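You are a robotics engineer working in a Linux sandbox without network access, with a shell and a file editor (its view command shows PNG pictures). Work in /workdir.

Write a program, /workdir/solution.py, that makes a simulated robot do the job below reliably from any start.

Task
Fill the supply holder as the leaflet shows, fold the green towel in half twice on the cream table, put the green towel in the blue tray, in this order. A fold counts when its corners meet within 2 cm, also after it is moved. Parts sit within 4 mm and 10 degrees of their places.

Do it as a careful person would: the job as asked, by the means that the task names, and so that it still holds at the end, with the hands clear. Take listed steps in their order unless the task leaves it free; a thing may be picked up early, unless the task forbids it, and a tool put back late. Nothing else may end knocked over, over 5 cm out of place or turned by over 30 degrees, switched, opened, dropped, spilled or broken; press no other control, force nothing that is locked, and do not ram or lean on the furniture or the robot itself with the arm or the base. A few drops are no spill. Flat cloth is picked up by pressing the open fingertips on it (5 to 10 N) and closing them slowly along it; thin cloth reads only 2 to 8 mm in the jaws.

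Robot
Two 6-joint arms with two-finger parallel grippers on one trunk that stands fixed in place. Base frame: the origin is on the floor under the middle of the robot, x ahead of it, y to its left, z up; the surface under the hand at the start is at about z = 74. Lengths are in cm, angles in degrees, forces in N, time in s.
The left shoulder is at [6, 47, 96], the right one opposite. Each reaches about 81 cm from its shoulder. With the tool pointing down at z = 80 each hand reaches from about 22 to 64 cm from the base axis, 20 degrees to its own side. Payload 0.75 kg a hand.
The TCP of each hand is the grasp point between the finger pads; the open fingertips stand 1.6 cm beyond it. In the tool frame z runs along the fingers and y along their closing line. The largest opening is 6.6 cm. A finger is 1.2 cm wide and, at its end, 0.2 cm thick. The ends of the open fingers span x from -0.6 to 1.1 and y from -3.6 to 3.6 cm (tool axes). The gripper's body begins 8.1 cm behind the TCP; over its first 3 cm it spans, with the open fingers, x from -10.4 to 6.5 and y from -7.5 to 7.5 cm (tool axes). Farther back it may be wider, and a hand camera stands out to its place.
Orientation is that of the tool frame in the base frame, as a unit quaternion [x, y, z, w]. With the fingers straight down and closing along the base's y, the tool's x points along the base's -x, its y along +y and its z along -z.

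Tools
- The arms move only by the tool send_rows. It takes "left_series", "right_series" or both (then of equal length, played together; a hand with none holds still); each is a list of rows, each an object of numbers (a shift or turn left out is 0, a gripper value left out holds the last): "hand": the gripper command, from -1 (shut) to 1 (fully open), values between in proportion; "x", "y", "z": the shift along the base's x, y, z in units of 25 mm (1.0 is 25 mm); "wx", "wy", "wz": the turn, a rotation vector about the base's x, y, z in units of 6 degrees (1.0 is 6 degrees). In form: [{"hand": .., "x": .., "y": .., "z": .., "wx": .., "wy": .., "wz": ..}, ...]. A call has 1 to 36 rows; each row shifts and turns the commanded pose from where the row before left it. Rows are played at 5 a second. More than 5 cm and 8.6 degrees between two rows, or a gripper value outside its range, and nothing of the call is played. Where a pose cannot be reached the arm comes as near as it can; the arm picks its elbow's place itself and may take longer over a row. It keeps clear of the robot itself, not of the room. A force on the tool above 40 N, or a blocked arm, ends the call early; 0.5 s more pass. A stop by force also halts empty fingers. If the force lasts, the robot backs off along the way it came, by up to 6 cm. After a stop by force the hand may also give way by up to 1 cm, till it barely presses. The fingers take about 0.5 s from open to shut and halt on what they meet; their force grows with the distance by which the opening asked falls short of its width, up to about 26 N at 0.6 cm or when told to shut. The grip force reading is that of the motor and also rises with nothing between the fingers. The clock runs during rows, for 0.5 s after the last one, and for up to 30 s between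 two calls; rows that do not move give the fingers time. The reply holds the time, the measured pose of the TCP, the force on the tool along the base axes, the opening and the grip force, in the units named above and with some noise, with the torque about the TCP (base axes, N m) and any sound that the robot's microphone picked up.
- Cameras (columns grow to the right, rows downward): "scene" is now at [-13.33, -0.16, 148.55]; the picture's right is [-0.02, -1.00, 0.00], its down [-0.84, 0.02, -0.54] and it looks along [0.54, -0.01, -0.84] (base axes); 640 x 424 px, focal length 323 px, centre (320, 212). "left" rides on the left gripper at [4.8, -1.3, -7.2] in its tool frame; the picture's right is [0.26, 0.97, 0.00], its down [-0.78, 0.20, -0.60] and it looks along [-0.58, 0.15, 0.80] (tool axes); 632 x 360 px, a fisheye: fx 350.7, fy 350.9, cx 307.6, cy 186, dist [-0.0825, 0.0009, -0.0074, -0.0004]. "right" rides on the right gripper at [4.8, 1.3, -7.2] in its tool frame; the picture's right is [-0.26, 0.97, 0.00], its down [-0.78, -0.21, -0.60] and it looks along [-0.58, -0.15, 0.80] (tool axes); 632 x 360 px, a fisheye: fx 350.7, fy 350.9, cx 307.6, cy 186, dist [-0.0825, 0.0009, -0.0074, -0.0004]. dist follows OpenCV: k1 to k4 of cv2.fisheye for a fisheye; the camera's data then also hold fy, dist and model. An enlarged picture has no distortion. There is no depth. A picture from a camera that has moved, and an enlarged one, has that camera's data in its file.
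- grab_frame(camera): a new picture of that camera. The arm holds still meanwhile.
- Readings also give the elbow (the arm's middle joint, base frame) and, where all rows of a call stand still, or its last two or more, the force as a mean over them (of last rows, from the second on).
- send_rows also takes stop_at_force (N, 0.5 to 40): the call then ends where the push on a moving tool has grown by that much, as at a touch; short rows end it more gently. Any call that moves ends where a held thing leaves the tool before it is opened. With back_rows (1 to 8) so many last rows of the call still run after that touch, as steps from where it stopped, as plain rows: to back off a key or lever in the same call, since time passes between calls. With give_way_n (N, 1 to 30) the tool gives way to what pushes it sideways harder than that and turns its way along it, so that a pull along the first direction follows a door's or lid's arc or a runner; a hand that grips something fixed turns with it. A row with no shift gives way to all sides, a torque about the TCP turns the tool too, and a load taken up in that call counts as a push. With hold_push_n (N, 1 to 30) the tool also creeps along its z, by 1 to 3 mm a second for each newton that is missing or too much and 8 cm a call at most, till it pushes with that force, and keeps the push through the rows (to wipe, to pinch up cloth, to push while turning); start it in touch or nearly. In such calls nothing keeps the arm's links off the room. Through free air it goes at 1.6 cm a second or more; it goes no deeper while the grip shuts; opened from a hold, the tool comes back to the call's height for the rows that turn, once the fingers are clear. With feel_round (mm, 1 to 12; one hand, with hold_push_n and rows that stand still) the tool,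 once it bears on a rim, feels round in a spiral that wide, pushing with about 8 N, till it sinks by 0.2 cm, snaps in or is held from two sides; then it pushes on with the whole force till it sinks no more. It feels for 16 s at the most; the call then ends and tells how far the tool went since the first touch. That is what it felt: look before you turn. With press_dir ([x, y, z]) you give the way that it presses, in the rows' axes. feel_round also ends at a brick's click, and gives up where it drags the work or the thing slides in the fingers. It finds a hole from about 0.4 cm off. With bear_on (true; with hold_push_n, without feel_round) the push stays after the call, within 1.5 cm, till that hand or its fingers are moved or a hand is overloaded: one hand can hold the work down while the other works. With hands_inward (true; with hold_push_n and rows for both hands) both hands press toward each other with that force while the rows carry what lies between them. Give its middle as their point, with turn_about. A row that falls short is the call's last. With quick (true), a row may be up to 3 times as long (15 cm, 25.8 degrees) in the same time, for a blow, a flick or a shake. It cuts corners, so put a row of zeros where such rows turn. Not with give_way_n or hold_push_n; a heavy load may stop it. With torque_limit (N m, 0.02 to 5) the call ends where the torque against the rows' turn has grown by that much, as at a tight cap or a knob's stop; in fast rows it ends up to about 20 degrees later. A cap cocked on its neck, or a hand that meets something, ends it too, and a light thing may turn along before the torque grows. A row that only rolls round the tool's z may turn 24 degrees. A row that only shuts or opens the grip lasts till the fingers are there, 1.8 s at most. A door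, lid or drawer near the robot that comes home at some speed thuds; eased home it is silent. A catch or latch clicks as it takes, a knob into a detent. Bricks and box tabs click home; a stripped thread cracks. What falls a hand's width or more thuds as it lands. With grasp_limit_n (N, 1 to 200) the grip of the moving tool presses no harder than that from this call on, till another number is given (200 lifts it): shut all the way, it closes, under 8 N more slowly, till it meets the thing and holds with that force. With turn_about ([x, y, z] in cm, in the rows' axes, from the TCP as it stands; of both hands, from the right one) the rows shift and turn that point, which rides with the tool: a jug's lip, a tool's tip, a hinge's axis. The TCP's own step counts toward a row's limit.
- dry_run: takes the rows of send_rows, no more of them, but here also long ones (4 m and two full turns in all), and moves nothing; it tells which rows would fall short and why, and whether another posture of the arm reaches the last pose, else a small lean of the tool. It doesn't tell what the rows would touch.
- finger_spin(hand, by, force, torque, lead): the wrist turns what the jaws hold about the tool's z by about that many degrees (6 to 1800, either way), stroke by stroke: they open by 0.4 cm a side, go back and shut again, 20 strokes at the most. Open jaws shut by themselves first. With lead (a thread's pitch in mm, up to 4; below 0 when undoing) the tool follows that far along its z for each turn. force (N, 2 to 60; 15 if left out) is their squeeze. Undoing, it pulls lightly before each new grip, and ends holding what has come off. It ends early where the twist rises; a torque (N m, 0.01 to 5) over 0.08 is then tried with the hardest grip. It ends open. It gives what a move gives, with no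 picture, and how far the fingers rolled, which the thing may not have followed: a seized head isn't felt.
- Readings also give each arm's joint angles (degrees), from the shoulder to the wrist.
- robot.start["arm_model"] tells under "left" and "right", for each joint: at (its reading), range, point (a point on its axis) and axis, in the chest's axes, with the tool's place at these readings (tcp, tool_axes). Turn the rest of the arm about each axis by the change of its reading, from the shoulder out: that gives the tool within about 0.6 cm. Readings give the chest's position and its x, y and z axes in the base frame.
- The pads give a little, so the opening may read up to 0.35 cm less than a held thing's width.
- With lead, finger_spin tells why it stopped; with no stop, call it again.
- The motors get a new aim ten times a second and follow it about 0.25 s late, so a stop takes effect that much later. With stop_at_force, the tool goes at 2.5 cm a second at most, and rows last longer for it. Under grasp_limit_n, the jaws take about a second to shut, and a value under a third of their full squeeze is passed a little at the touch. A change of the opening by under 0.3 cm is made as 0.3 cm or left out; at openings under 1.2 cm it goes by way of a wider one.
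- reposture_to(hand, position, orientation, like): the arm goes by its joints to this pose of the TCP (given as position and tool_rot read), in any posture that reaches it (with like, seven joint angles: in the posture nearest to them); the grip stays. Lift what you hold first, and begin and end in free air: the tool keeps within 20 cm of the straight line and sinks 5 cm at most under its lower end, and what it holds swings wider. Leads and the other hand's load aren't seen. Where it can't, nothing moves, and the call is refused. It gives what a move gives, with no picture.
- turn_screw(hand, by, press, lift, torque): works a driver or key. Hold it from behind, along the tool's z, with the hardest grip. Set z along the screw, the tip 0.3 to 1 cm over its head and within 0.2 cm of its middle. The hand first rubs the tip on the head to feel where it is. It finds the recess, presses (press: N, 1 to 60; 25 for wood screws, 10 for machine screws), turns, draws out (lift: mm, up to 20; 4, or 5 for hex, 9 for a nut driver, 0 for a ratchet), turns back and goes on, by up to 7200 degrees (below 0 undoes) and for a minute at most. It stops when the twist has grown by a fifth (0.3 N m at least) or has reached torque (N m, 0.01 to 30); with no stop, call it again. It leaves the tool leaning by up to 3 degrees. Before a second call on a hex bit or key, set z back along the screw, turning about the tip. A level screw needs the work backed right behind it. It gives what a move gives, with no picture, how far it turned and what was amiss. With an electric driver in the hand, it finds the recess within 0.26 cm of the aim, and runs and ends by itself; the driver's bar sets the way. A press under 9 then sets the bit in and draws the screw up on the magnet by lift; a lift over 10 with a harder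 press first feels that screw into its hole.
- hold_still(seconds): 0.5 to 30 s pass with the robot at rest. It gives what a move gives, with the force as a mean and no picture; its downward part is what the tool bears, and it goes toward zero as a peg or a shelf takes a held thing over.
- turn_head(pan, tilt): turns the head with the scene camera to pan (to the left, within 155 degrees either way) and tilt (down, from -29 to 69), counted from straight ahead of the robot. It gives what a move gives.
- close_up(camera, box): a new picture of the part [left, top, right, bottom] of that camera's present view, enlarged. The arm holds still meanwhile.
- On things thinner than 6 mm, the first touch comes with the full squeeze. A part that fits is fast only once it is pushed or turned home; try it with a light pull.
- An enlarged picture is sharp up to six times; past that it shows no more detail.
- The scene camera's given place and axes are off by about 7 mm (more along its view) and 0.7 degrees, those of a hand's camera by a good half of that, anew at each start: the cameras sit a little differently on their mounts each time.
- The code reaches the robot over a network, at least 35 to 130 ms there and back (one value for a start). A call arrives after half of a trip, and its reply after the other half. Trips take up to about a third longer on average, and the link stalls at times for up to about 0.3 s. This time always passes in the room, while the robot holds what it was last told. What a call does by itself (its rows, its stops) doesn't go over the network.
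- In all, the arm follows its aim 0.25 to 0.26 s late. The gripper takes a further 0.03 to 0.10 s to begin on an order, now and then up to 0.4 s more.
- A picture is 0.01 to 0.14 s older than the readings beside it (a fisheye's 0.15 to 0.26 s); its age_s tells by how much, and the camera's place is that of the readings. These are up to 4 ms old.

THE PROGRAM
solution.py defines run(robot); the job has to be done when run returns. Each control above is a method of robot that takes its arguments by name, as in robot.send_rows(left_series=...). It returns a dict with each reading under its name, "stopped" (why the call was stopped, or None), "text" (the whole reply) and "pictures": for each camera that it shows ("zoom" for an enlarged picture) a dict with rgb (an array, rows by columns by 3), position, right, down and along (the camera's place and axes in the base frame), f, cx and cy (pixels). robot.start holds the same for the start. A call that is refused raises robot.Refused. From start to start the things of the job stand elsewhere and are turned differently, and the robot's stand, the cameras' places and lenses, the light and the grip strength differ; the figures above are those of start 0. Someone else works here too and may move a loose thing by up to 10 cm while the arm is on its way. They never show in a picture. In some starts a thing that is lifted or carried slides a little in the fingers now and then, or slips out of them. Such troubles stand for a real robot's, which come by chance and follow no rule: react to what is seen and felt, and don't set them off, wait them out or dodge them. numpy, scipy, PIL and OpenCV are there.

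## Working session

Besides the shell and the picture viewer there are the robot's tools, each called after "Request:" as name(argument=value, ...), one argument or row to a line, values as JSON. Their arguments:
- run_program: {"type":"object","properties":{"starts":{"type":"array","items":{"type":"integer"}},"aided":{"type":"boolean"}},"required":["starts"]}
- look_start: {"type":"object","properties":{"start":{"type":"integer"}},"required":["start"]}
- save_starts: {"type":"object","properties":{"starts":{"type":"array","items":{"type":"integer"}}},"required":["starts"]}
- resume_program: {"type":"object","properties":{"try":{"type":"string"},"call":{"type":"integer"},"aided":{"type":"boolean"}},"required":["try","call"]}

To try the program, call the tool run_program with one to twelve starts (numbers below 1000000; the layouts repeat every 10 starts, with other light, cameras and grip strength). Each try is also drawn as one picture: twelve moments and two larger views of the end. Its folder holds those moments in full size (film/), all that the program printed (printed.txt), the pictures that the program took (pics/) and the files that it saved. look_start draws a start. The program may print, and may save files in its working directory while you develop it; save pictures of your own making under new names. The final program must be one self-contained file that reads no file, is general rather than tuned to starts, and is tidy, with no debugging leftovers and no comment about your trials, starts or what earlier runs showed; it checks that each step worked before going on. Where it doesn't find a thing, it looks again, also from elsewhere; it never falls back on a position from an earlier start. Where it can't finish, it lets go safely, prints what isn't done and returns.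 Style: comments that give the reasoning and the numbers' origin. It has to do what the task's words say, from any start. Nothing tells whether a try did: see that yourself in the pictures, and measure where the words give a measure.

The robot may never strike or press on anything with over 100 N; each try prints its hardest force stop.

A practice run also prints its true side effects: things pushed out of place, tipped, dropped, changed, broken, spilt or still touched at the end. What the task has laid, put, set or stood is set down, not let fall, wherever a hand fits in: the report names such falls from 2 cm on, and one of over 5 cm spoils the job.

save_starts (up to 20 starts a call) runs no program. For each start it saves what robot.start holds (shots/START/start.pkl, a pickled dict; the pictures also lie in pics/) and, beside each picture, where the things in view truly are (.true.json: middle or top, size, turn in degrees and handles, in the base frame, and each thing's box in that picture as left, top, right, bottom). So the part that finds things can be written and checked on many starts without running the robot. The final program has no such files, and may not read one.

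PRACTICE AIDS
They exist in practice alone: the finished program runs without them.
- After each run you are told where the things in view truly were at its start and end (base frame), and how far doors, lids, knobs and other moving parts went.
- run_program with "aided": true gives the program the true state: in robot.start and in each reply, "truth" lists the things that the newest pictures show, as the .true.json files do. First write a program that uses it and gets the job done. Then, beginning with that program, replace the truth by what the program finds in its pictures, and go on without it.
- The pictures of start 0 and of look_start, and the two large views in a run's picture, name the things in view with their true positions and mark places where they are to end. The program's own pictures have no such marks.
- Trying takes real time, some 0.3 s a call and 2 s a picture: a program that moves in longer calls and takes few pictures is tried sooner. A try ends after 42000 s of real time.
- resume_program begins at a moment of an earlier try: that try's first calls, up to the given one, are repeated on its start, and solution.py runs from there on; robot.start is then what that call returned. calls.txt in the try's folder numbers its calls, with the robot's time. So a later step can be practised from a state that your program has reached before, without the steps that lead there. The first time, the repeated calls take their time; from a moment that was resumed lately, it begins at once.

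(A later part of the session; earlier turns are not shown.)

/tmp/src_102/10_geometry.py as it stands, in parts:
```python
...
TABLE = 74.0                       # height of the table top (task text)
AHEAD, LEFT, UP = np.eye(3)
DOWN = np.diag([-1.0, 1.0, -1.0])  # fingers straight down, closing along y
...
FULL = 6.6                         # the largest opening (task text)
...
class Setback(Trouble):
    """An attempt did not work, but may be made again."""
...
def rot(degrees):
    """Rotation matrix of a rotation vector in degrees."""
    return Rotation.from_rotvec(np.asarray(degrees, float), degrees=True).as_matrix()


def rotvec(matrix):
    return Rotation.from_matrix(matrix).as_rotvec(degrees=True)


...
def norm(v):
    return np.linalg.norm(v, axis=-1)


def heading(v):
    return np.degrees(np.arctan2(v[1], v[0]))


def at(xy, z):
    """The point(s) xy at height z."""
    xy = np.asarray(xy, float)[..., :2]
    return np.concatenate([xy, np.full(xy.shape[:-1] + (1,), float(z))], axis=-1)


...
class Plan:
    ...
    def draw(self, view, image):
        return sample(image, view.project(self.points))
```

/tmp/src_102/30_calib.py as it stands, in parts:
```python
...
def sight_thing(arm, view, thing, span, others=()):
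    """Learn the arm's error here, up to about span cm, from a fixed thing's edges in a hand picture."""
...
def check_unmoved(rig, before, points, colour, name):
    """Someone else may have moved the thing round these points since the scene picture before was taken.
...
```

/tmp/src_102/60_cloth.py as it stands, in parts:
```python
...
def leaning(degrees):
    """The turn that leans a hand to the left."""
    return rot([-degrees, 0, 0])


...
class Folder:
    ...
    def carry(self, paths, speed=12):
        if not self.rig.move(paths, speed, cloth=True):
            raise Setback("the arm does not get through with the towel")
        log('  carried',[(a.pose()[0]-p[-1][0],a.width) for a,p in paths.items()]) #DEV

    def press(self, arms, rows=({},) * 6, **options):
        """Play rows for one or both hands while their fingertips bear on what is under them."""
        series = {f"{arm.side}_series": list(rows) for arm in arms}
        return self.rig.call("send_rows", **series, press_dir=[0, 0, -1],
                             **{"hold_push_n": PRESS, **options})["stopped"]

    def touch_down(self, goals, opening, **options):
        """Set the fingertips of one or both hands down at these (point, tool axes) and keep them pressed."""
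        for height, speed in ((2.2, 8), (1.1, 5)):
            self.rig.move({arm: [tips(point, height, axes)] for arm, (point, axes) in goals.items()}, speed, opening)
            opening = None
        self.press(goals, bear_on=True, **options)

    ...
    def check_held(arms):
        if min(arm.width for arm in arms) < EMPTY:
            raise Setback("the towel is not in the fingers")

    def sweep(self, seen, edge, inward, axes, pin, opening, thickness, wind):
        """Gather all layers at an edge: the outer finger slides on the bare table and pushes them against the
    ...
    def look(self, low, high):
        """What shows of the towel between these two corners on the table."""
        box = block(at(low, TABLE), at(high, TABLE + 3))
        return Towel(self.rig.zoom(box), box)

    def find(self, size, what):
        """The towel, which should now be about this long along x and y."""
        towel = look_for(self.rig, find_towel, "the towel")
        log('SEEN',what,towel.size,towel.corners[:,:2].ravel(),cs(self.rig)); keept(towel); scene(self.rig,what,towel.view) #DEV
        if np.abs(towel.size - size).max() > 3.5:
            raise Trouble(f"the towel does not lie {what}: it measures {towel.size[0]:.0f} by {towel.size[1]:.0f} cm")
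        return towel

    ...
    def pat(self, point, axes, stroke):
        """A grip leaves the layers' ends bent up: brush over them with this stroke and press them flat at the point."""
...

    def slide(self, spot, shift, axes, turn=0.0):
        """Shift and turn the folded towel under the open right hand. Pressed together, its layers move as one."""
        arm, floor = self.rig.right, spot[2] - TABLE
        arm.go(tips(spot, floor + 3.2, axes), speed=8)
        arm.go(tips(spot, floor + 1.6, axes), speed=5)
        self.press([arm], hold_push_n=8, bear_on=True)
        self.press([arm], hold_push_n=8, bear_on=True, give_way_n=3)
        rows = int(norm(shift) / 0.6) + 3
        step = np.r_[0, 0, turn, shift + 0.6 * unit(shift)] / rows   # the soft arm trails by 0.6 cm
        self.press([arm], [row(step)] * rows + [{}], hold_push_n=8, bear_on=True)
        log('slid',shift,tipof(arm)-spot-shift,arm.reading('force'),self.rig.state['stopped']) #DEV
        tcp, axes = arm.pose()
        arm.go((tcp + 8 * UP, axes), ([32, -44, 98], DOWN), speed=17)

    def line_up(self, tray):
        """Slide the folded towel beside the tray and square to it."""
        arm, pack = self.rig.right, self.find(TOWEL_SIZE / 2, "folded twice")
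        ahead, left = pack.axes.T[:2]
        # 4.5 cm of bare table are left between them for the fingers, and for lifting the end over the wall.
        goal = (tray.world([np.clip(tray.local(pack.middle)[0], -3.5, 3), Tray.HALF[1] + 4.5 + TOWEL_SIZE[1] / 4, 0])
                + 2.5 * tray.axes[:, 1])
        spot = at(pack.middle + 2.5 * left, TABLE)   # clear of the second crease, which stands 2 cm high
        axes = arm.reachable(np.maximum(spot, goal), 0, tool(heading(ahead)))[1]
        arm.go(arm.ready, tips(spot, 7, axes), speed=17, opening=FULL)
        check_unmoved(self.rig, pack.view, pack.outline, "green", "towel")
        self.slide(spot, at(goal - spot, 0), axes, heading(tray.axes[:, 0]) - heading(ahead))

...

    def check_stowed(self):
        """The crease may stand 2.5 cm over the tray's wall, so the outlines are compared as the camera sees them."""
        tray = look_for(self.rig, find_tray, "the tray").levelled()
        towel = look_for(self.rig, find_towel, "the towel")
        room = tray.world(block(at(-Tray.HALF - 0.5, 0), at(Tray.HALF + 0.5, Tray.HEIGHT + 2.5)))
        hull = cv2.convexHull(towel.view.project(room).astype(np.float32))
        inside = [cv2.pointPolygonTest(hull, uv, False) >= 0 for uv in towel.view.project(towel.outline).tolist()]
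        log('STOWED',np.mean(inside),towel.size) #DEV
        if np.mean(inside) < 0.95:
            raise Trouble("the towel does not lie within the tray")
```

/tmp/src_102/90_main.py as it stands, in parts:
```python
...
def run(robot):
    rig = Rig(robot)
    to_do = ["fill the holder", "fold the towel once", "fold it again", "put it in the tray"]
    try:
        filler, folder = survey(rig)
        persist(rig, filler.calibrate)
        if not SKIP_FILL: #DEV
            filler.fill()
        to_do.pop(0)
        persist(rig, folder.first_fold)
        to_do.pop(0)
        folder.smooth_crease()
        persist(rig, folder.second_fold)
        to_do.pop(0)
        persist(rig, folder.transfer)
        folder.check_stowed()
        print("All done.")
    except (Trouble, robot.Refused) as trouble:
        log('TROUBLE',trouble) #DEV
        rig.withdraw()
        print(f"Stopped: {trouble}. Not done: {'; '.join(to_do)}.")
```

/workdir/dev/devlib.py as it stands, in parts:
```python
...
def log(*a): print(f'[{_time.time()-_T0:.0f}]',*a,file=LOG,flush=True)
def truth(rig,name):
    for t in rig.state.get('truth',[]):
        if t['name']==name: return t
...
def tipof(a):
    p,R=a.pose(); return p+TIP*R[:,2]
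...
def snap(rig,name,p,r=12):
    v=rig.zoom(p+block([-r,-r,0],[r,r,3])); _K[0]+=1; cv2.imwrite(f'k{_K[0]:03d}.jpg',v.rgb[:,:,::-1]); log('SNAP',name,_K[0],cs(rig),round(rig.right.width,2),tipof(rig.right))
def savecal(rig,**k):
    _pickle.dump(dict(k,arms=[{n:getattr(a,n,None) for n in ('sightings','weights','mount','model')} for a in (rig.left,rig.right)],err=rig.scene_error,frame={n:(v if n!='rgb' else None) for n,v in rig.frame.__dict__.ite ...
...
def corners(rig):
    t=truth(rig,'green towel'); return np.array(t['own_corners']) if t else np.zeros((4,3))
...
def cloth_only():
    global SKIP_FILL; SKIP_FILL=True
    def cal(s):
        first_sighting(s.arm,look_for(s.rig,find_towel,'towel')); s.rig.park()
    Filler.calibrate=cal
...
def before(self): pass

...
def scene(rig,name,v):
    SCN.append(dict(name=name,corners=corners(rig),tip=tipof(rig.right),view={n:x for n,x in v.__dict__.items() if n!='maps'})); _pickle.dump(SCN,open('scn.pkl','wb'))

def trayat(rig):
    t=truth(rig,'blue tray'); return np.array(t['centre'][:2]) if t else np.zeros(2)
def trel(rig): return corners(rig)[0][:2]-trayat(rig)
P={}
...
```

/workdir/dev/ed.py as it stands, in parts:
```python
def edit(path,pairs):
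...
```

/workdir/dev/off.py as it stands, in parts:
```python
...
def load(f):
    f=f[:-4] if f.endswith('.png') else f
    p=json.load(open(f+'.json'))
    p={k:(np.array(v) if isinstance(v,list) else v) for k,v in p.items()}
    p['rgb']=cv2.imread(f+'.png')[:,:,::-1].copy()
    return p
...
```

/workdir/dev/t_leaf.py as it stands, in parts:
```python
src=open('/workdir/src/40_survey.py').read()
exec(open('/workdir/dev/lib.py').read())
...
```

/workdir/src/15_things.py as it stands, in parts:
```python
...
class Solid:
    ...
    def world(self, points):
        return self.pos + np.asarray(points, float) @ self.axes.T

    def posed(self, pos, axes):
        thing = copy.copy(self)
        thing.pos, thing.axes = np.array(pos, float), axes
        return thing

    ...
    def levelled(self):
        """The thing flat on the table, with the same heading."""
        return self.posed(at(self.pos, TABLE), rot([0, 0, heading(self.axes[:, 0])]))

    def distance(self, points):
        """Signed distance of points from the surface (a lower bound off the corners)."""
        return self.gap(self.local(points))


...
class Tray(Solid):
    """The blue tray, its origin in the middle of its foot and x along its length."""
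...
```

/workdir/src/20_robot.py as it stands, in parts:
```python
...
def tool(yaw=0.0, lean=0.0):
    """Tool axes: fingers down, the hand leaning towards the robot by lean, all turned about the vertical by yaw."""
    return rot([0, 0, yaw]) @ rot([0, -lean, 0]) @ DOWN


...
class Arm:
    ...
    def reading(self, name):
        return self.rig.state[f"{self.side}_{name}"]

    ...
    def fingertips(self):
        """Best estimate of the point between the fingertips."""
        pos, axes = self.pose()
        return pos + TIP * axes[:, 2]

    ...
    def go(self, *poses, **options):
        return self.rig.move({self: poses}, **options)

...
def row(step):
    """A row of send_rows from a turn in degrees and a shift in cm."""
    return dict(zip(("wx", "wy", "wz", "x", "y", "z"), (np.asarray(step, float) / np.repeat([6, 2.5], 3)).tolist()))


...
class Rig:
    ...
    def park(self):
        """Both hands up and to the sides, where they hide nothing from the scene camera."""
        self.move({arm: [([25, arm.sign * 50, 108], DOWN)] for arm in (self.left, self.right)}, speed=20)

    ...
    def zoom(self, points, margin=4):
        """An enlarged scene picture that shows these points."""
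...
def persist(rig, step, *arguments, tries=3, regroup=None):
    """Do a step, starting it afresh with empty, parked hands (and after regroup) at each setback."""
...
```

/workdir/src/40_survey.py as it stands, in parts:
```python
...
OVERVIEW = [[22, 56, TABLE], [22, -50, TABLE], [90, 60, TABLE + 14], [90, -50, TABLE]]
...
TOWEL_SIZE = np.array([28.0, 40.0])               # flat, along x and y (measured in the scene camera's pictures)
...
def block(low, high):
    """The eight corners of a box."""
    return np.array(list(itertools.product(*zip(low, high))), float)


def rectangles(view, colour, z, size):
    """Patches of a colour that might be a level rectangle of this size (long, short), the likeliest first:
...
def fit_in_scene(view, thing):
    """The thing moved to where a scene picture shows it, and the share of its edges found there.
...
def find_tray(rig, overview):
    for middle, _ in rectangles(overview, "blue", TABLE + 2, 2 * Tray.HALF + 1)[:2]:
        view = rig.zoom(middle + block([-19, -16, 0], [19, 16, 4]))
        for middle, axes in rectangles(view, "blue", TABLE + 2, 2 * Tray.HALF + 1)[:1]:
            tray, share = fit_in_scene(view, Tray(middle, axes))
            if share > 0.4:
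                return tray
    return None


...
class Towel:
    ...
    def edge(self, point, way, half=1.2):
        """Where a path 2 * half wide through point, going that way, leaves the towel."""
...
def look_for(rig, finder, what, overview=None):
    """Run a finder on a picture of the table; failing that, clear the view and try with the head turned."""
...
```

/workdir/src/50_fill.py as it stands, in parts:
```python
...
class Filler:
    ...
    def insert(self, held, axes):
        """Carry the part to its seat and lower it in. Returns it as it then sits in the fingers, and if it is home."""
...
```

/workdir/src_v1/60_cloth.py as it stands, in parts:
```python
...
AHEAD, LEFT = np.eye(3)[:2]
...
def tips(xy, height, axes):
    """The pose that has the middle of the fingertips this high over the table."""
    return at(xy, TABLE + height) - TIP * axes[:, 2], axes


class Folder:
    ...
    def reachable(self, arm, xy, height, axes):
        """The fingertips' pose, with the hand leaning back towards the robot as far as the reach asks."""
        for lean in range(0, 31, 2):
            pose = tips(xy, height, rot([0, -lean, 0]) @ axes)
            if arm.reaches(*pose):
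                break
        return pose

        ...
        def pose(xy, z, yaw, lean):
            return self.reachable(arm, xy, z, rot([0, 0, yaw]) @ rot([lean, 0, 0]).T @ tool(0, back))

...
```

```bash
cd /workdir && sed -n 1,200p src/15_things.py; cat dev/ed.py; cat dev/mock.py; cat dev/exp56.py; python3 - <<'E'
import json,glob
for s in range(500,510):
    for t in json.load(open(glob.glob(f'shots/{s}/pics/*scene*.true.json')[0])):
        if isinstance(t,dict) and 'tray' in t.get('name',''): print(s,t)
E
```

```text
# ---------------------------------------------------------------- shapes of the things

class Solid:
    """A rigid thing with a pose; subclasses give its shape in its own axes."""

    def __init__(self, pos, axes=np.eye(3)):
        self.pos, self.axes = np.array(pos, float), axes

    def local(self, points):
        return (points - self.pos) @ self.axes

    def world(self, points):
        return self.pos + np.asarray(points, float) @ self.axes.T

    def posed(self, pos, axes):
        thing = copy.copy(self)
        thing.pos, thing.axes = np.array(pos, float), axes
        return thing

    def moved(self, change, pivot):
        turn = rot(change[:3])
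        return self.posed(pivot + turn @ (self.pos - pivot) + change[3:], turn @ self.axes)

    def in_hand(self, tcp, axes):
        """The thing in the axes of a tool at this pose."""
        return self.posed(axes.T @ (self.pos - tcp), axes.T @ self.axes)

    def levelled(self):
        """The thing flat on the table, with the same heading."""
        return self.posed(at(self.pos, TABLE), rot([0, 0, heading(self.axes[:, 0])]))

    def distance(self, points):
        """Signed distance of points from the surface (a lower bound off the corners)."""
        return self.gap(self.local(points))


class TableTop(Solid):
    def gap(self, points):
        return points[..., 2]


def box_gap(points, low, high):
    return np.maximum(np.subtract(low, points), points - high).max(-1)


def line(a, b, step=0.3):
    """Points along an edge, ends left out, each with the edge's direction."""
    a, b = np.array(a, float), np.array(b, float)
    count = max(int(norm(b - a) / step), 1)
    points = a + (np.arange(count)[:, None] + 0.5) / count * (b - a)
    return np.hstack([points, np.tile(unit(b - a), (count, 1))])


def ring(centre, radius, step=0.25):
    a = np.linspace(0, 2 * np.pi, max(int(2 * np.pi * radius / step), 8), endpoint=False)
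    out, along = np.c_[np.cos(a), np.sin(a), 0 * a], np.c_[-np.sin(a), np.cos(a), 0 * a]
    return np.hstack([np.array(centre) + radius * out, along])


def flanks(foot, lower, upper, eye):
    """The two outlines, seen from eye, of an upright cone between the rings lower and upper (height, radius)."""
    (z0, r0), (z1, r1) = lower, upper
    towards = eye - at(foot, 0)
    slope = (r1 - r0) / (z1 - z0)
    cosine = (r0 + slope * (towards[2] - z0)) / max(norm(towards[:2]), 1e-6)
    if abs(cosine) >= 1:
        return []
    ways = [rot([0, 0, s * np.degrees(np.arccos(cosine))]) @ unit(at(towards, 0)) for s in (-1, 1)]
    return [line(at(foot, z0) + r0 * way, at(foot, z1) + r1 * way, 0.2) for way in ways]


class Part(Solid):
    """A round part, its origin in the middle of its foot. Its profile runs from the foot's rim up and then
    in over the top, as (height, radius, colour of the band that ends there)."""

    def __init__(self, name, colour, profile):
        super().__init__(np.zeros(3))
        self.name, self.colour, self.profile = name, colour, profile
        self.height, self.radius = max(p[0] for p in profile), max(p[1] for p in profile)
        self.top_radius = max(p[1] for p in profile if p[0] == self.height)
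        self.bands = [(a[:2], b[:2], b[2]) for a, b in zip(profile, profile[1:])]
        self.waist = min(self.height / 2, 2.9)   # the middle of its round body
        self.is_spool = name.endswith("spool")

    @property
    def middle(self):
        return self.world([0, 0, self.waist])

    @property
    def tilt(self):
        return np.degrees(np.arccos(np.clip(self.axes[2, 2], -1, 1)))

    def rims(self, colour=None):
        """Points round its rims, or those of the bands of one colour, as it is now placed."""
        rims = {rim for a, b, own in self.bands if colour in (None, own) for rim in (a, b)}
        return self.world(np.vstack([ring([0, 0, z], r, 0.8)[:, :3] for z, r in sorted(rims) if r > 0]))

    def gap(self, points):
        side = [p for a, b, _ in self.bands if b[0] > a[0] for p in (a, b)]
        z = points[..., 2]
        radius = np.interp(z, [p[0] for p in side], [p[1] for p in side])
        return np.maximum(norm(points[..., :2]) - radius, np.maximum(-z, z - self.height))

    def edges(self, eye):
        found = [ring([0, 0, z], r) for z, r, _ in self.profile if r > 0]
        return np.vstack(found + [e for a, b, _ in self.bands if b[0] > a[0] for e in flanks([0, 0], a, b, eye)])

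    def patches(self):
        """Sample points of the surface with their normals, areas and colours, and the number of their zone:
        bands of one colour that adjoin are one zone. Grey takes on the table's tint unless it faces upward."""
        out = []
        for zone, (colour, bands) in enumerate(itertools.groupby(self.bands, key=lambda band: band[2])):
            for (z0, r0), (z1, r1), _ in bands if colour else ():
                length = np.hypot(z1 - z0, r1 - r0)
                rings = int(np.ceil(length / 0.9))
                for t, way in itertools.product((np.arange(rings) + 0.5) / rings, ring([0, 0, 0], 1, 0.6)[:, :3]):
                    z, r = z0 + t * (z1 - z0), r0 + t * (r1 - r0)
                    normal = (way * (z1 - z0) - UP * (r1 - r0)) / length
                    if colour != "grey" or self.axes[2] @ normal > 0.5:
                        out.append((way * r + UP * z, normal, r * length / rings, colour, zone))
        return [np.array(column) for column in zip(*out)]


def spool(colour):
    return Part(f"{colour} spool", colour, [(0, 2.2, None), (3.0, 2.2, colour), (3.0, 1.11, colour),
                                            (3.0, 0.69, "white"), (3.0, 0, None)])


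# The supplies in the order of the leaflet's steps; sizes as measured in close pictures.
PARTS = [spool("red"), spool("black"), spool("green"),
         Part("glue bottle", "orange", [(0, 1.45, None), (1.5, 1.5, None), (3.94, 1.5, "orange"), (4.58, 1.5, None),
                                        (5.37, 0.8, "white"), (6.06, 0.8, "orange"), (7.8, 0.19, "orange"),
                                        (7.8, 0, None)]),
         Part("grease pot", "yellow", [(0, 2.07, None), (2.36, 2.14, "black"), (3.3, 2.15, "yellow"),
                                       (3.3, 0, "yellow")]),
         Part("fuse jar", "blue", [(0, 1.71, None), (3.22, 1.78, "grey"), (4.2, 1.8, "blue"), (4.2, 0, "blue")])]


class Holder(Solid):
    """The supply holder, its origin at the middle of its front foot edge and x towards its back: a plate
    with a raised rail of three pockets in front and three pegs behind (measured in close pictures)."""

    WIDTH, DEPTH, FLOOR = 20.93, 12.0, 0.8
    RAIL_DEPTH, RAIL_TOP = 5.8, 1.95
    POCKETS = [(2.92, 7.25, 1.62), (2.92, 0, 1.88), (2.92, -7.25, 2.23)]   # x, y, radius; left to right
    PEGS = [(9.25, 7.25, 0.5), (9.25, 0, 0.5), (9.25, -7.25, 0.5)]
    PEG_TOP, PEG_TAPER = 4.21, 0.6

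    def gap(self, points):
        half, z = self.WIDTH / 2, points[..., 2]
        plate = box_gap(points, [0, -half, 0], [self.DEPTH, half, self.FLOOR])
        rail = box_gap(points, [0, -half, 0], [self.RAIL_DEPTH, half, self.RAIL_TOP])
        for x, y, r in self.POCKETS:
            rail = np.maximum(rail, r - norm(points[..., :2] - [x, y]))
        pegs = [np.maximum(norm(points[..., :2] - [x, y]) - r, z - self.PEG_TOP) for x, y, r in self.PEGS]
        return np.min([plate, rail] + pegs, axis=0)

    def edges(self, eye):
        half, back, rail, floor, top = self.WIDTH / 2, self.DEPTH, self.RAIL_DEPTH, self.FLOOR, self.RAIL_TOP
        found = [line([x, -half, z], [x, half, z]) for x, z in ((0, 0), (0, top), (rail, top), (back, floor))]
        for y in (-half, half):
            found += [line([x0, y, z], [x1, y, z]) for x0, x1, z in ((0, rail, top), (rail, back, floor), (0, back, 0))]
        for x, y, r in self.POCKETS:
            found += [ring([x, y, top], r), ring([x, y, floor], r)]
        for x, y, r in self.PEGS:
            found += flanks([x, y], (floor, r), (self.PEG_TOP - self.PEG_TAPER, r), eye) + [ring([x, y, floor], r)]
        return np.vstack(found)


class Tray(Solid):
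    """The blue tray, its origin in the middle of its foot and x along its length."""

    HALF, HEIGHT, WALL, FLOOR = np.array([13.0, 10.0]), 3.5, 0.3, 0.4

    def gap(self, points):
        hollow = box_gap(points, at(self.WALL - self.HALF, self.FLOOR), at(self.HALF - self.WALL, 99))
        return np.maximum(box_gap(points, at(-self.HALF, 0), at(self.HALF, self.HEIGHT)), -hollow)

    def edges(self, eye):
        corners = self.HALF * [[1, 1], [1, -1], [-1, -1], [-1, 1], [1, 1]]
        return np.vstack([line(at(a, z), at(b, z), 0.5)
                          for a, b in zip(corners, corners[1:]) for z in (0, self.HEIGHT)])


# ---------------------------------------------------------------- seeing

# Hue (degrees), saturation and brightness (table = 1) of each colour, once the picture is balanced on the table.
COLOURS = {"red": ((-25, 10), (0.42, 2), (0.2, 9)), "orange": ((15, 34), (0.6, 2), (0.3, 9)),
           "yellow": ((38, 68), (0.56, 2), (0.4, 9)), "green": ((100, 170), (0.3, 2), (0.12, 9)),
           "blue": ((198, 238), (0.33, 2), (0.15, 9)), "wood": ((17, 38), (0.4, 0.7), (0.25, 1.0)),
           "black": ((-99, 999), (-1, 0.5), (-1, 0.42)), "white": ((-99, 999), (-1, 0.19), (0.6, 9)),
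           "grey": ((-99, 999), (-1, 0.17), (0.35, 9)), "cream": ((28, 62), (0.15, 0.37), (0.55, 1.5)),
           "shaded white": ((-99, 999), (-1, 0.38), (0.36, 9)), "shaded black": ((-99, 999), (-1, 2), (-1, 0.2))}
CREAM, PAPER = np.array([1.0, 0.93, 0.75]), np.array([1.1, 1.05, 0.96])   # table and leaflet in the same light


def table_colour(view):
    """Exposure and colour cast differ between pictures; the bare table is the commonest bright, pale tint."""
    uv = np.dstack(np.meshgrid(np.arange(0, view.size[0], 4), np.arange(0, view.size[1], 4)))
def edit(path,pairs):
    s=open(path).read()
    for a,b in pairs:
        if isinstance(a,tuple):
            i=s.index(a[0]); j=s.index(a[1],i) if a[1] else len(s); s=s[:i]+b+s[j:]
        else:
            assert s.count(a)==1,(path,s.count(a),a); s=s.replace(a,b)
    open(path,'w').write(s)
"""Smoke test of solution.py's cloth steps with a kinematic dummy robot (no physics)."""
import pickle,os,copy,sys,numpy as np
from scipy.spatial.transform import Rotation as Ro
src=open('/workdir/solution.py').read(); start=pickle.load(open('/workdir/shots/1/start.pkl','rb'))
os.makedirs('/tmp/mock',exist_ok=True); os.chdir('/tmp/mock')
G={'__name__':'sol'}; exec(compile(src,'solution.py','exec'),G)
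class Robot:
    class Refused(Exception): pass
    def __init__(s):
        s.start=start; s.st={k:copy.deepcopy(v) for k,v in start.items() if k!='pictures'}; s.n=0
        s.st['truth']=[dict(name='green towel',own_corners=np.zeros((4,3)).tolist(),top_z=75,lies_open=1),dict(name='blue tray',centre=[45,-33,75])]
    def reply(s,**k): s.n+=1; return dict(s.st,stopped=None,text='',**k)
    def send_rows(s,left_series=None,right_series=None,**o):
        for side,rows in (('left',left_series),('right',right_series)):
            if rows is None: continue
            assert 1<=len(rows)<=36,len(rows)
            for r in rows:
                d=np.array([r.get(k,0) for k in 'xyz'])*2.5; w=np.array([r.get(k,0) for k in('wx','wy','wz')])*6
                assert np.isfinite(d).all() and np.linalg.norm(d)<=5 and np.linalg.norm(w)<=8.6,(d,w)
                s.st[side+'_position']=(s.st[side+'_position']+d).tolist()
                s.st[side+'_tool_rot']=(Ro.from_rotvec(np.radians(w))*Ro.from_quat(s.st[side+'_tool_rot'])).as_quat().tolist()
                if 'hand' in r: assert -1<=r['hand']<=1; s.st[side+'_grip_width']=max(0.6,(r['hand']+1)*3.3)
        return s.reply()
    def dry_run(s,**k): return s.reply()
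    def hold_still(s,**k): return s.reply()
    def turn_head(s,**k): return s.reply()
    def grab_frame(s,camera): return s.reply(pictures={camera:start['pictures'][camera]})
    def close_up(s,camera,box): return s.reply(pictures={'zoom':start['pictures'][camera]})
real=G['Folder'].find
G['Folder'].find=lambda self,size,what,*a,**k: G['look_for'](self.rig,G['find_towel'],'towel')
G['sight_towel']=G['sight_thing']=lambda *a,**k: True
G['first_sighting']=G['check_unmoved']=lambda *a,**k: None
G['Arm'].rows=lambda self,steps:[G['row'](s) for s in steps]
G['Folder'].check_stowed=lambda s: None
def survey(rig):
    rig.aim_head(0,55); ov=rig.zoom(G['OVERVIEW']); tray=G['look_for'](rig,G['find_tray'],'tray')
    class F:
        def __init__(s): s.arm,s.rig=rig.left,rig
        def calibrate(s): pass
        def fill(s): pass
    return F(),G['Folder'](rig,30,tray)
G['survey']=survey
r=Robot(); G['run'](r); print('mock ok, calls',r.n)
_run=run
def run(robot):
    m=next((t['centre'] for t in robot.start.get('truth',[]) if t['name']=='green towel'),[0,0,0]); k=next((i for i,c in enumerate(([50.4,0.6],[46.2,-1.3])) if norm(np.array(m[:2])-c)<0.25),9)
    log('VAR',{'k':k})
    if k>=2: cloth_only(); return _run(robot)
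    # fill with injected faults
    done=set(); _lower,_ins,_surv,_pick=Filler.lower,Filler.insert,Filler.survey,Filler.pick
    def once(tag):
        if tag in done: return False
        done.add(tag); log('INJECT',tag); return True
    def lower(s,held):
        drop={0:{'red spool':(0.9,0.0),'fuse jar':(0.7,0)},1:{'black spool':(0,0),'grease pot':(0,0.8),'glue bottle':(0.5,0)}}[k].get(held.name)
        if drop and once('drop '+held.name):
            miss=s.in_room(held).pos-s.seat(held)
            tcp,R=s.arm.pose(); s.arm.go((tcp-miss+[*drop,s.rim(held)+0.5],R),speed=4)
            s.arm.grip(s.arm.width+0.7); s.arm.go((s.arm.pose()[0]+UP*(held.height-0.5),R),speed=8); s.arm.grip(0); log('  now',tfoot(s.rig,held)); s.check_grip(held)
        _lower(s,held)
    def insert(s,held,axes):
        if held.name==('green spool','red spool')[k] and once('putback'):
            s.travel(s.seat(held)+UP*(s.rim(held)+1.7)-axes@held.pos,axes,held); return s.sight(held),False
        if held.name==('grease pot','fuse jar')[k] and once('slid'):
            held=held.moved(np.r_[0,(0,14)[k],0,0,0,-(1.0,0.5)[k]],PAD)
        return _ins(s,held,axes)
    def survey_(s):
        _surv(s)
        if once('hide'): s.parts.pop(('black spool','glue bottle')[k])
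    Filler.lower,Filler.insert,Filler.survey=lower,insert,survey_
    def stop(s): raise Trouble('fill only')
    Folder.first_fold=stop
    _run(robot)
```

```bash
cd /workdir && python3 - <<'E'
import json,glob
for s in range(500,520):
    d=json.load(open(sorted(glob.glob(f'shots/{s}/pics/*scene*.true.json'))[0]))
    L=d if isinstance(d,list) else d.get('things',d)
    for t in L:
        if 'tray' in str(t)[:60]: print(s,{k:v for k,v in t.items() if k!='box'})
E
ls runs | tail -12; cat dev/corners.py; sed -n 1,25p runs/103_start450/printed.txt
```

```text
500 {'name': 'towel tray', 'top': [45.0, -33.0, 74.4], 'size': [19.4, 25.4], 'yaw': -90.0}
500 {'name': 'blue tray', 'centre': [45.0, -33.0, 75.7], 'size': [20.0, 26.0, 3.5], 'yaw': -90.0, 'tilt': 0, 'foot_top_z': [74.0, 77.5]}
501 {'name': 'towel tray', 'top': [45.0, -33.0, 74.4], 'size': [19.4, 25.4], 'yaw': -90.0}
501 {'name': 'blue tray', 'centre': [45.0, -33.0, 75.7], 'size': [20.0, 26.0, 3.5], 'yaw': -90.0, 'tilt': 0, 'foot_top_z': [74.0, 77.5]}
502 {'name': 'towel tray', 'top': [50.0, -33.0, 74.4], 'size': [19.4, 25.4], 'yaw': -90.0}
502 {'name': 'blue tray', 'centre': [50.0, -33.0, 75.7], 'size': [20.0, 26.0, 3.5], 'yaw': -90.0, 'tilt': 0, 'foot_top_z': [74.0, 77.5]}
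503 {'name': 'towel tray', 'top': [45.0, -33.0, 74.4], 'size': [19.4, 25.4], 'yaw': -90.0}
503 {'name': 'blue tray', 'centre': [45.0, -33.0, 75.7], 'size': [20.0, 26.0, 3.5], 'yaw': -90.0, 'tilt': 0, 'foot_top_z': [74.0, 77.5]}
504 {'name': 'towel tray', 'top': [45.0, -33.0, 74.4], 'size': [19.4, 25.4], 'yaw': -90.0}
504 {'name': 'blue tray', 'centre': [45.0, -33.0, 75.7], 'size': [20.0, 26.0, 3.5], 'yaw': -90.0, 'tilt': 0, 'foot_top_z': [74.0, 77.5]}
505 {'name': 'towel tray', 'top': [45.0, -33.0, 74.4], 'size': [19.4, 25.4], 'yaw': -90.0}
505 {'name': 'blue tray', 'centre': [45.0, -33.0, 75.7], 'size': [20.0, 26.0, 3.5], 'yaw': -90.0, 'tilt': 0, 'foot_top_z': [74.0, 77.5]}
506 {'name': 'towel tray', 'top': [40.0, -33.0, 74.4], 'size': [19.4, 25.4], 'yaw': -90.0}
506 {'name': 'blue tray', 'centre': [40.0, -33.0, 75.7], 'size': [20.0, 26.0, 3.5], 'yaw': -90.0, 'tilt': 0, 'foot_top_z': [74.0, 77.5]}
507 {'name': 'towel tray', 'top': [55.0, -33.0, 74.4], 'size': [19.4, 25.4], 'yaw': -90.0}
507 {'name': 'blue tray', 'centre': [55.0, -33.0, 75.7], 'size': [20.0, 26.0, 3.5], 'yaw': -90.0, 'tilt': 0, 'foot_top_z': [74.0, 77.5]}
508 {'name': 'towel tray', 'top': [45.0, -33.0, 74.4], 'size': [19.4, 25.4], 'yaw': -90.0}
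508 {'name': 'blue tray', 'centre': [45.0, -33.0, 75.7], 'size': [20.0, 26.0, 3.5], 'yaw': -90.0, 'tilt': 0, 'foot_top_z': [74.0, 77.5]}
509 {'name': 'towel tray', 'top': [45.0, -33.0, 74.4], 'size': [19.4, 25.4], 'yaw': -90.0}
510 {'name': 'towel tray', 'top': [45.0, -33.0, 74.4], 'size': [19.4, 25.4], 'yaw': -90.0}
510 {'name': 'blue tray', 'centre': [45.0, -33.0, 75.7], 'size': [20.0, 26.0, 3.5], 'yaw': -90.0, 'tilt': 0, 'foot_top_z': [74.0, 77.5]}
511 {'name': 'towel tray', 'top': [45.0, -33.0, 74.4], 'size': [19.4, 25.4], 'yaw': -90.0}
511 {'name': 'blue tray', 'centre': [45.0, -33.0, 75.7], 'size': [20.0, 26.0, 3.5], 'yaw': -90.0, 'tilt': 0, 'foot_top_z': [74.0, 77.5]}
512 {'name': 'towel tray', 'top': [50.0, -33.0, 74.4], 'size': [19.4, 25.4], 'yaw': -90.0}
512 {'name': 'blue tray', 'centre': [50.0, -33.0, 75.7], 'size': [20.0, 26.0, 3.5], 'yaw': -90.0, 'tilt': 0, 'foot_top_z': [74.0, 77.5]}
513 {'name': 'towel tray', 'top': [45.0, -33.0, 74.4], 'size': [19.4, 25.4], 'yaw': -90.0}
513 {'name': 'blue tray', 'centre': [45.0, -33.0, 75.7], 'size': [20.0, 26.0, 3.5], 'yaw': -90.0, 'tilt': 0, 'foot_top_z': [74.0, 77.5]}
514 {'name': 'towel tray', 'top': [45.0, -33.0, 74.4], 'size': [19.4, 25.4], 'yaw': -90.0}
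514 {'name': 'blue tray', 'centre': [45.0, -33.0, 75.7], 'size': [20.0, 26.0, 3.5], 'yaw': -90.0, 'tilt': 0, 'foot_top_z': [74.0, 77.5]}
515 {'name': 'towel tray', 'top': [45.0, -33.0, 74.4], 'size': [19.4, 25.4], 'yaw': -90.0}
516 {'name': 'towel tray', 'top': [40.0, -33.0, 74.4], 'size': [19.4, 25.4], 'yaw': -90.0}
516 {'name': 'blue tray', 'centre': [40.0, -33.0, 75.7], 'size': [20.0, 26.0, 3.5], 'yaw': -90.0, 'tilt': 0, 'foot_top_z': [74.0, 77.5]}
517 {'name': 'towel tray', 'top': [55.0, -33.0, 74.4], 'size': [19.4, 25.4], 'yaw': -90.0}
517 {'name': 'blue tray', 'centre': [55.0, -33.0, 75.7], 'size': [20.0, 26.0, 3.5], 'yaw': -90.0, 'tilt': 0, 'foot_top_z': [74.0, 77.5]}
518 {'name': 'towel tray', 'top': [45.0, -33.0, 74.4], 'size': [19.4, 25.4], 'yaw': -90.0}
519 {'name': 'towel tray', 'top': [45.0, -33.0, 74.4], 'size': [19.4, 25.4], 'yaw': -90.0}
519 {'name': 'blue tray', 'centre': [45.0, -33.0, 75.7], 'size': [20.0, 26.0, 3.5], 'yaw': -90.0, 'tilt': 0, 'foot_top_z': [74.0, 77.5]}
102_start518
102_start527
103_start450
103_start451
103_start452
103_start453
103_start454
103_start455
103_start456
103_start457
103_start458
103_start459
import numpy as np,itertools,sys,json
def show(D):
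    for s,c in D.items():
        c=np.array(c); d=lambda i,j:np.linalg.norm(c[i]-c[j]); h=lambda i,j:np.linalg.norm((c[i]-c[j])[:2])
        P=[(0,3),(1,2),(0,1),(3,2),(0,2),(1,3)]
        print(s,'3D',' '.join('%d%d:%.2f'%(i,j,d(i,j)) for i,j in P),'| max %.2f'%max(d(*p) for p in P),'level max %.2f'%max(h(*p) for p in P), 'rel y',(c[:,1]-c[0,1]).round(1),'x',(c[:,0]-c[0,0]).round(1))
Setback: the fuse jar is no longer where it was.
All done.
```

```bash
cd /workdir && cp -r src /tmp/src_103 && python3 - <<'E'
import sys; sys.path.insert(0,'dev')
from ed import edit
edit('src/40_survey.py',[
("""        view = rig.zoom(middle + block([-19, -16, 0], [19, 16, 4]))
        for middle, axes in rectangles(view, "blue", TABLE + 2, 2 * Tray.HALF + 1)[:1]:
            tray, share = fit_in_scene(view, Tray(middle, axes))
""","""        view = rig.zoom(middle + block([-19, -17, 0], [19, 17, 4]))
        for middle, axes in rectangles(view, "blue", TABLE + 2, 2 * Tray.HALF + 1)[:1]:
            axes = rot([0, 0, (heading(axes[:, 0]) + 135) % 180 - 135])   # its x ahead or to the right
            tray, share = fit_in_scene(view, Tray(middle, axes))
""")])
edit('src/60_cloth.py',[
(("    def line_up(self, tray):","    def check_stowed(self):"),'''    def line_up(self):
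        """Slide the folded towel square in front of the robot, where the left hand can go all the way with it."""
        arm, pack = self.rig.right, self.find(TOWEL_SIZE / 2, "folded twice")
        spot = at(pack.middle, TABLE)
        goal = at([min(spot[0], self.near + 8), 0.5], TABLE)
        axes = arm.reachable(np.maximum(spot, goal), 0, tool(heading(pack.axes[:, 0])))[1]
        arm.go(arm.ready, tips(spot, 7, axes), speed=17, opening=FULL)
        check_unmoved(self.rig, pack.view, pack.outline, "green", "towel")
        self.slide(spot, goal - spot, axes, -heading(pack.axes[:, 0]))

    def see_tray(self):
        return look_for(self.rig, find_tray, "the tray").levelled()

    def move_tray(self, goal):
        """Take the tray by the middle of a long wall, and lead it over the table till it has this pose."""
        arm, overview = self.rig.right, self.rig.zoom(OVERVIEW)
        tray = look_for(self.rig, find_tray, "the tray", overview).levelled()
        turn = heading(goal.axes[:, 0]) - heading(tray.axes[:, 0])

        def hold(share, z):
            now = tray.posed(tray.pos + share * (goal.pos - tray.pos), rot([0, 0, share * turn]) @ tray.axes)
            return tips(now.world([0, Tray.WALL / 2 - Tray.HALF[1], 0]), z, now.axes @ DOWN)

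        for z in (14, 7):
            arm.go(hold(0, z), speed=17, opening=FULL)
            sight_thing(arm, arm.look(), tray, 1.2)
        rim = tray.world(block(at(-Tray.HALF, 0), at(Tray.HALF, 0)))
        check_unmoved(self.rig, overview, np.vstack([rim, rim + 3 * AHEAD]), "blue", "tray")   # its far wall hides 3 cm
        arm.go(hold(0, 5.5), hold(0, 1.7), speed=8, opening=2.4)
        arm.grip(0)
        log('  tray grip',arm.width,arm.reading('gripper_force'),tray.local(tipof(arm)),arm.reading('force')) #DEV
        arm.go(*(hold(share, 2.0) for share in np.linspace(0, 1, 7)), hold(1, 1.7), speed=8)
        log('  tray led',arm.width,goal.local(tipof(arm)),rotvec(arm.pose()[1]@(goal.axes@DOWN).T),arm.reading('force'),self.rig.state['stopped']) #DEV
        snap(self.rig,'led',goal.pos,17); log('  true tray',truth(self.rig,'blue tray')) #DEV
        arm.grip(2.4)
        arm.go(hold(1, 7), hold(1, 14), (at([28, -50], 100), hold(1, 0)[1]), speed=15)
        tray = self.see_tray()
        log('TRAYMOVE',goal.local(tray.pos),heading(tray.axes[:,0])-heading(goal.axes[:,0]),truth(self.rig,'blue tray')) #DEV
        if norm(tray.pos - goal.pos) > 2 or norm(rotvec(tray.axes @ goal.axes.T)) > 7:
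            raise Setback("the tray has not followed the hand")
        return tray

    def dock(self):
        """Bring the tray end on to the folded towel's closed end: crosswise it is too narrow for the towel."""
        pack = self.find(TOWEL_SIZE / 2, "folded twice")
        left = pack.axes[:, 1]
        # 4.5 cm of bare table are left between them for the fingers, and for lifting the end over the wall.
        return self.move_tray(Tray(pack.edge(pack.middle, -left) - (4.5 + Tray.HALF[0]) * left,
                                   pack.axes @ rot([0, 0, -90])))

    def lead_over(self, tray):
        """Lift the folded towel's closed end over the tray's wall, while a left fingertip clamps its corners."""
        (guide, arm), pack = self.arms, self.find(TOWEL_SIZE / 2, "folded twice")
        ahead, left = pack.axes.T[:2]
        spot = pack.edge(pack.edge(pack.corners[0] + 4 * ahead - 4 * left, -ahead) + P['gx'] * ahead, left) - 3 * left
        wall = tray.world([-Tray.HALF[0], 0, 0])

        def beside(point, out):   # the point moved along the towel till it is this far outside that wall
            return point + (out - (point - wall) @ left) * left

        slanted = guide.reachable(beside(spot, 4), 1, leaning(26) @ DOWN)[1]
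        guide.go(guide.ready, tips(spot, 12, slanted), tips(spot, 5, slanted), speed=17, opening=0)
        self.touch_down({guide: (spot, slanted)}, None, hold_push_n=8)
        log('  guide',tipof(guide)-spot,guide.reading('force')) #DEV
        square = tool(heading(ahead))
        arm.go(arm.ready, speed=17)
        self.sweep(pack, pack.edge(pack.middle + 0.3 * ahead, -left), left, square, P['pin'],
                   opening=P['pin'] + 0.7, thickness=0.5, wind=0.2)
        snap(self.rig,'freed',pack.middle,15) #DEV
        grip, clamp = arm.fingertips(), guide.fingertips()
        start, length = (grip - wall) @ left, (clamp - grip) @ left
        inside = 6.2 - length + P['slack']
        log('  start',start,length,guide.reading('force')) #DEV
        # The held end's distance from the wall, its height, the hand's lean, and the guide's distance.
        path = [(start, 3, 0, start + length - 1.2), (start - 2, 7, -0.3, start + length - 6.2),
                (inside + 4.5, 7, -0.5, 7), (inside + 1, 4.7, -0.8, 5), (inside, 3, -1, 4)]

        def follow(points):
            self.carry({arm: [tips(beside(grip, out), z, leaning(lean * P['lean']) @ square) for out, z, lean, _ in points],
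                        guide: [tips(beside(clamp, out), clamp[2] - TABLE, slanted) for *_, out in points]}, speed=7)
            log('  guided',(tipof(guide)-wall)@left,tipof(guide)[2]-clamp[2],guide.reading('force')) #DEV

        follow(path[:2])
        snap(self.rig,'lifted',wall+6*LEFT,14) #DEV
        self.check_held([arm])
        follow(path[2:])
        snap(self.rig,'in',wall,14) #DEV
        arm.grip(2.5)
        away = leaning(-P['lean']) @ square
        arm.go(tips(beside(grip, inside - 4), 6, away), tips(beside(grip, inside - 8), 13, away), speed=12)
        snap(self.rig,'dropped',wall,14) #DEV
        if P['pull']: #DEV
            self.press([guide], [row(np.r_[0, 0, 0, left * P['pull'] / 4])] * 4 + [{}], hold_push_n=8, bear_on=True)
            snap(self.rig,'pulled',wall,14); log('  guided',(tipof(guide)-wall)@left,tipof(guide)[2]-clamp[2],guide.reading('force')) #DEV
        return at(beside(grip, -P['in']), TABLE + Tray.FLOOR)

    def draw_in(self, tray, spot):
        """Press on what lies on the tray's floor and draw the rest after it."""
        guide, arm = self.arms
        axes, left = tray.axes @ DOWN, -tray.axes[:, 0]

        def leave():
            point, slanted = guide.fingertips(), guide.pose()[1]
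            guide.go(tips(point, 5, slanted), tips(point + 10 * LEFT, 14, slanted), guide.ready, speed=17)

        if not P['stay']: #DEV
            leave(); snap(self.rig,'left',spot+5*LEFT,14) #DEV
        arm.go(tips(spot - 4 * left, 12, axes), tips(spot, 7, axes), speed=17, opening=FULL)
        self.slide(spot, -P['draw'] * left, axes, between=leave if P['stay'] else None)
        snap(self.rig,'drawn',tray.pos,15) #DEV
        pack = look_for(self.rig, find_towel, "the towel")
        point = at(pack.corners[0] + 1.5 * tray.axes[:, 1] - 2.3 * left, TABLE + Tray.FLOOR)
        local = tray.local(point); log('  patpoint',local,tray.local(corners(self.rig)[2])) #DEV
        if np.all(np.abs(tray.local(point)[:2]) < Tray.HALF - 2.3):   # never pat down on a wall
            self.pat(point, arm.reachable(point, 1, axes)[1], 1.5 * left)
        arm.go((at([28, -50], 100), axes), speed=17)
        snap(self.rig,'patted',tray.pos,15) #DEV

    def transfer(self):
        """Put the folded towel in the tray, which is fetched for that and then put back."""
        savecal(self.rig,edge=self.near-2); before(self) #DEV
        persist(self.rig, self.line_up)
        home = self.see_tray()
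        t0=trayat(self.rig) #DEV
        try:
            tray = persist(self.rig, self.dock)
            spot = persist(self.rig, self.lead_over, tray)
            self.draw_in(tray, spot)
        finally:
            persist(self.rig, self.move_tray, home)
        self.rig.park()
        scene(self.rig,'end',self.rig.zoom(home.world(block([-14,-11,0],[14,11,4])))); snap(self.rig,'END',home.pos,15); log('TRAY',trayat(self.rig)-t0,trel(self.rig)) #DEV

'''),
("def slide(self, spot, shift, axes, turn=0.0):","def slide(self, spot, shift, axes, turn=0.0, between=None):"),
("""        rows = int(norm(shift) / 0.6) + 3
""","""        snap(self.rig,'pressed',spot+5*LEFT,14) #DEV
        if between:
            between()
        rows = int(norm(shift) / 0.6) + 3
"""),
("""arm.go((tcp + 8 * UP, axes), ([32, -44, 98], DOWN), speed=17)""","""arm.go((tcp + 8 * UP, axes), ([28, -50, 100], axes), speed=17)"""),
])
edit('src/90_main.py',[("        persist(rig, folder.transfer)\n","        folder.transfer()\n")])
E
cat > dev/exp59.py <<'E'
_run=run
def run(robot):
    P.update(draw(robot,gx=[4,6.3],pin=[4.6,5.4],lean=[20,35],pull=[0,2],stay=[0,1]),slack=0,draw=12.5); P['in']=5.3
    log('VAR',P)
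    cloth_only(); return _run(robot)
E
./build.sh dev/exp59.py && python3 dev/mock.py; python3 dev/lint.py; tail -30 /tmp/mock/log.txt | cut -c1-200
```

```text
Setback: the tray has not followed the hand.
Setback: the tray has not followed the hand.
Setback: the tray has not followed the hand.
Stopped: the tray has not followed the hand. Not done: put it in the tray.
mock ok, calls 182
undefined {'CAL'}
unused ['st', 'fold_err', 'tpart', 'loadcal', 'saveview', 'after', 'rel']
self? set()
[1] SNAP LET 3 [0.0, 0.0, 0.0]+[[0.0, 0.0, 0.0], [0.0, 0.0, 0.0], [0.0, 0.0, 0.0]] max 0.0 top 75 0.6 [43.05 -1.95 88.  ]
[1]   before pat [37.69 18.2  74.  ] [0.0, 0.0, 0.0]+[[0.0, 0.0, 0.0], [0.0, 0.0, 0.0], [0.0, 0.0, 0.0]] max 0.0 top 75
[1]    pat [-0.  -0.   1.4] [0.0, -0.1, -0.3]
[1] REC pat 4 0.6 [0.0, 0.0, 0.0]+[[0.0, 0.0, 0.0], [0.0, 0.0, 0.0], [0.0, 0.0, 0.0]] max 0.0 top 75
[2] SNAP pressed 4 [0.0, 0.0, 0.0]+[[0.0, 0.0, 0.0], [0.0, 0.0, 0.0], [0.0, 0.0, 0.0]] max 0.0 top 75 6.6 [50.2  -0.55 75.6 ]
[2] slid [-10.2    1.05   0.  ] [-0.6   0.04  1.6 ] [0.0, -0.1, -0.3] None
[2]   tray grip 0.6 0.2 [-0.   -9.85  1.7 ] [0.0, -0.1, -0.3]
[2]   tray led 0.6 [-0.   -9.85  1.7 ] [ 0. -0. -0.] [0.0, -0.1, -0.3] None
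[2] SNAP led 5 [0.0, 0.0, 0.0]+[[0.0, 0.0, 0.0], [0.0, 0.0, 0.0], [0.0, 0.0, 0.0]] max 0.0 top 75 0.6 [ 41.88 -38.89  75.7 ]
[2]   true tray {'name': 'blue tray', 'centre': [45, -33, 75]}
[2] TRAYMOVE [-4.1 -5.6  0. ] 88.03942193321953 {'name': 'blue tray', 'centre': [45, -33, 75]}
[2] SETBACK the tray has not followed the hand
[3]   tray grip 0.6 0.2 [ 0.   -9.85  1.7 ] [0.0, -0.1, -0.3]
[3]   tray led 0.6 [-0.   -9.85  1.7 ] [ 0. -0. -0.] [0.0, -0.1, -0.3] None
[3] SNAP led 6 [0.0, 0.0, 0.0]+[[0.0, 0.0, 0.0], [0.0, 0.0, 0.0], [0.0, 0.0, 0.0]] max 0.0 top 75 0.6 [ 41.88 -38.89  75.7 ]
[3]   true tray {'name': 'blue tray', 'centre': [45, -33, 75]}
[3] TRAYMOVE [-4.1 -5.6  0. ] 88.03942193321953 {'name': 'blue tray', 'centre': [45, -33, 75]}
[3] SETBACK the tray has not followed the hand
[4]   tray grip 0.6 0.2 [ 0.   -9.85  1.7 ] [0.0, -0.1, -0.3]
[4]   tray led 0.6 [-0.   -9.85  1.7 ] [-0. -0. -0.] [0.0, -0.1, -0.3] None
[4] SNAP led 7 [0.0, 0.0, 0.0]+[[0.0, 0.0, 0.0], [0.0, 0.0, 0.0], [0.0, 0.0, 0.0]] max 0.0 top 75 0.6 [ 41.88 -38.89  75.7 ]
[4]   true tray {'name': 'blue tray', 'centre': [45, -33, 75]}
[4] TRAYMOVE [-4.1 -5.6  0. ] 88.03942193321953 {'name': 'blue tray', 'centre': [45, -33, 75]}
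[4] SETBACK the tray has not followed the hand
[4]   tray grip 0.6 0.2 [ 0.   -9.85  1.7 ] [0.0, -0.1, -0.3]
[4]   tray led 0.6 [ 0.   -9.85  1.7 ] [0. 0. 0.] [0.0, -0.1, -0.3] None
[4] SNAP led 8 [0.0, 0.0, 0.0]+[[0.0, 0.0, 0.0], [0.0, 0.0, 0.0], [0.0, 0.0, 0.0]] max 0.0 top 75 0.6 [ 46.02 -44.47  75.7 ]
[4]   true tray {'name': 'blue tray', 'centre': [45, -33, 75]}
[4] TRAYMOVE [0. 0. 0.] 0.0 {'name': 'blue tray', 'centre': [45, -33, 75]}
[4] TROUBLE the tray has not followed the hand
```

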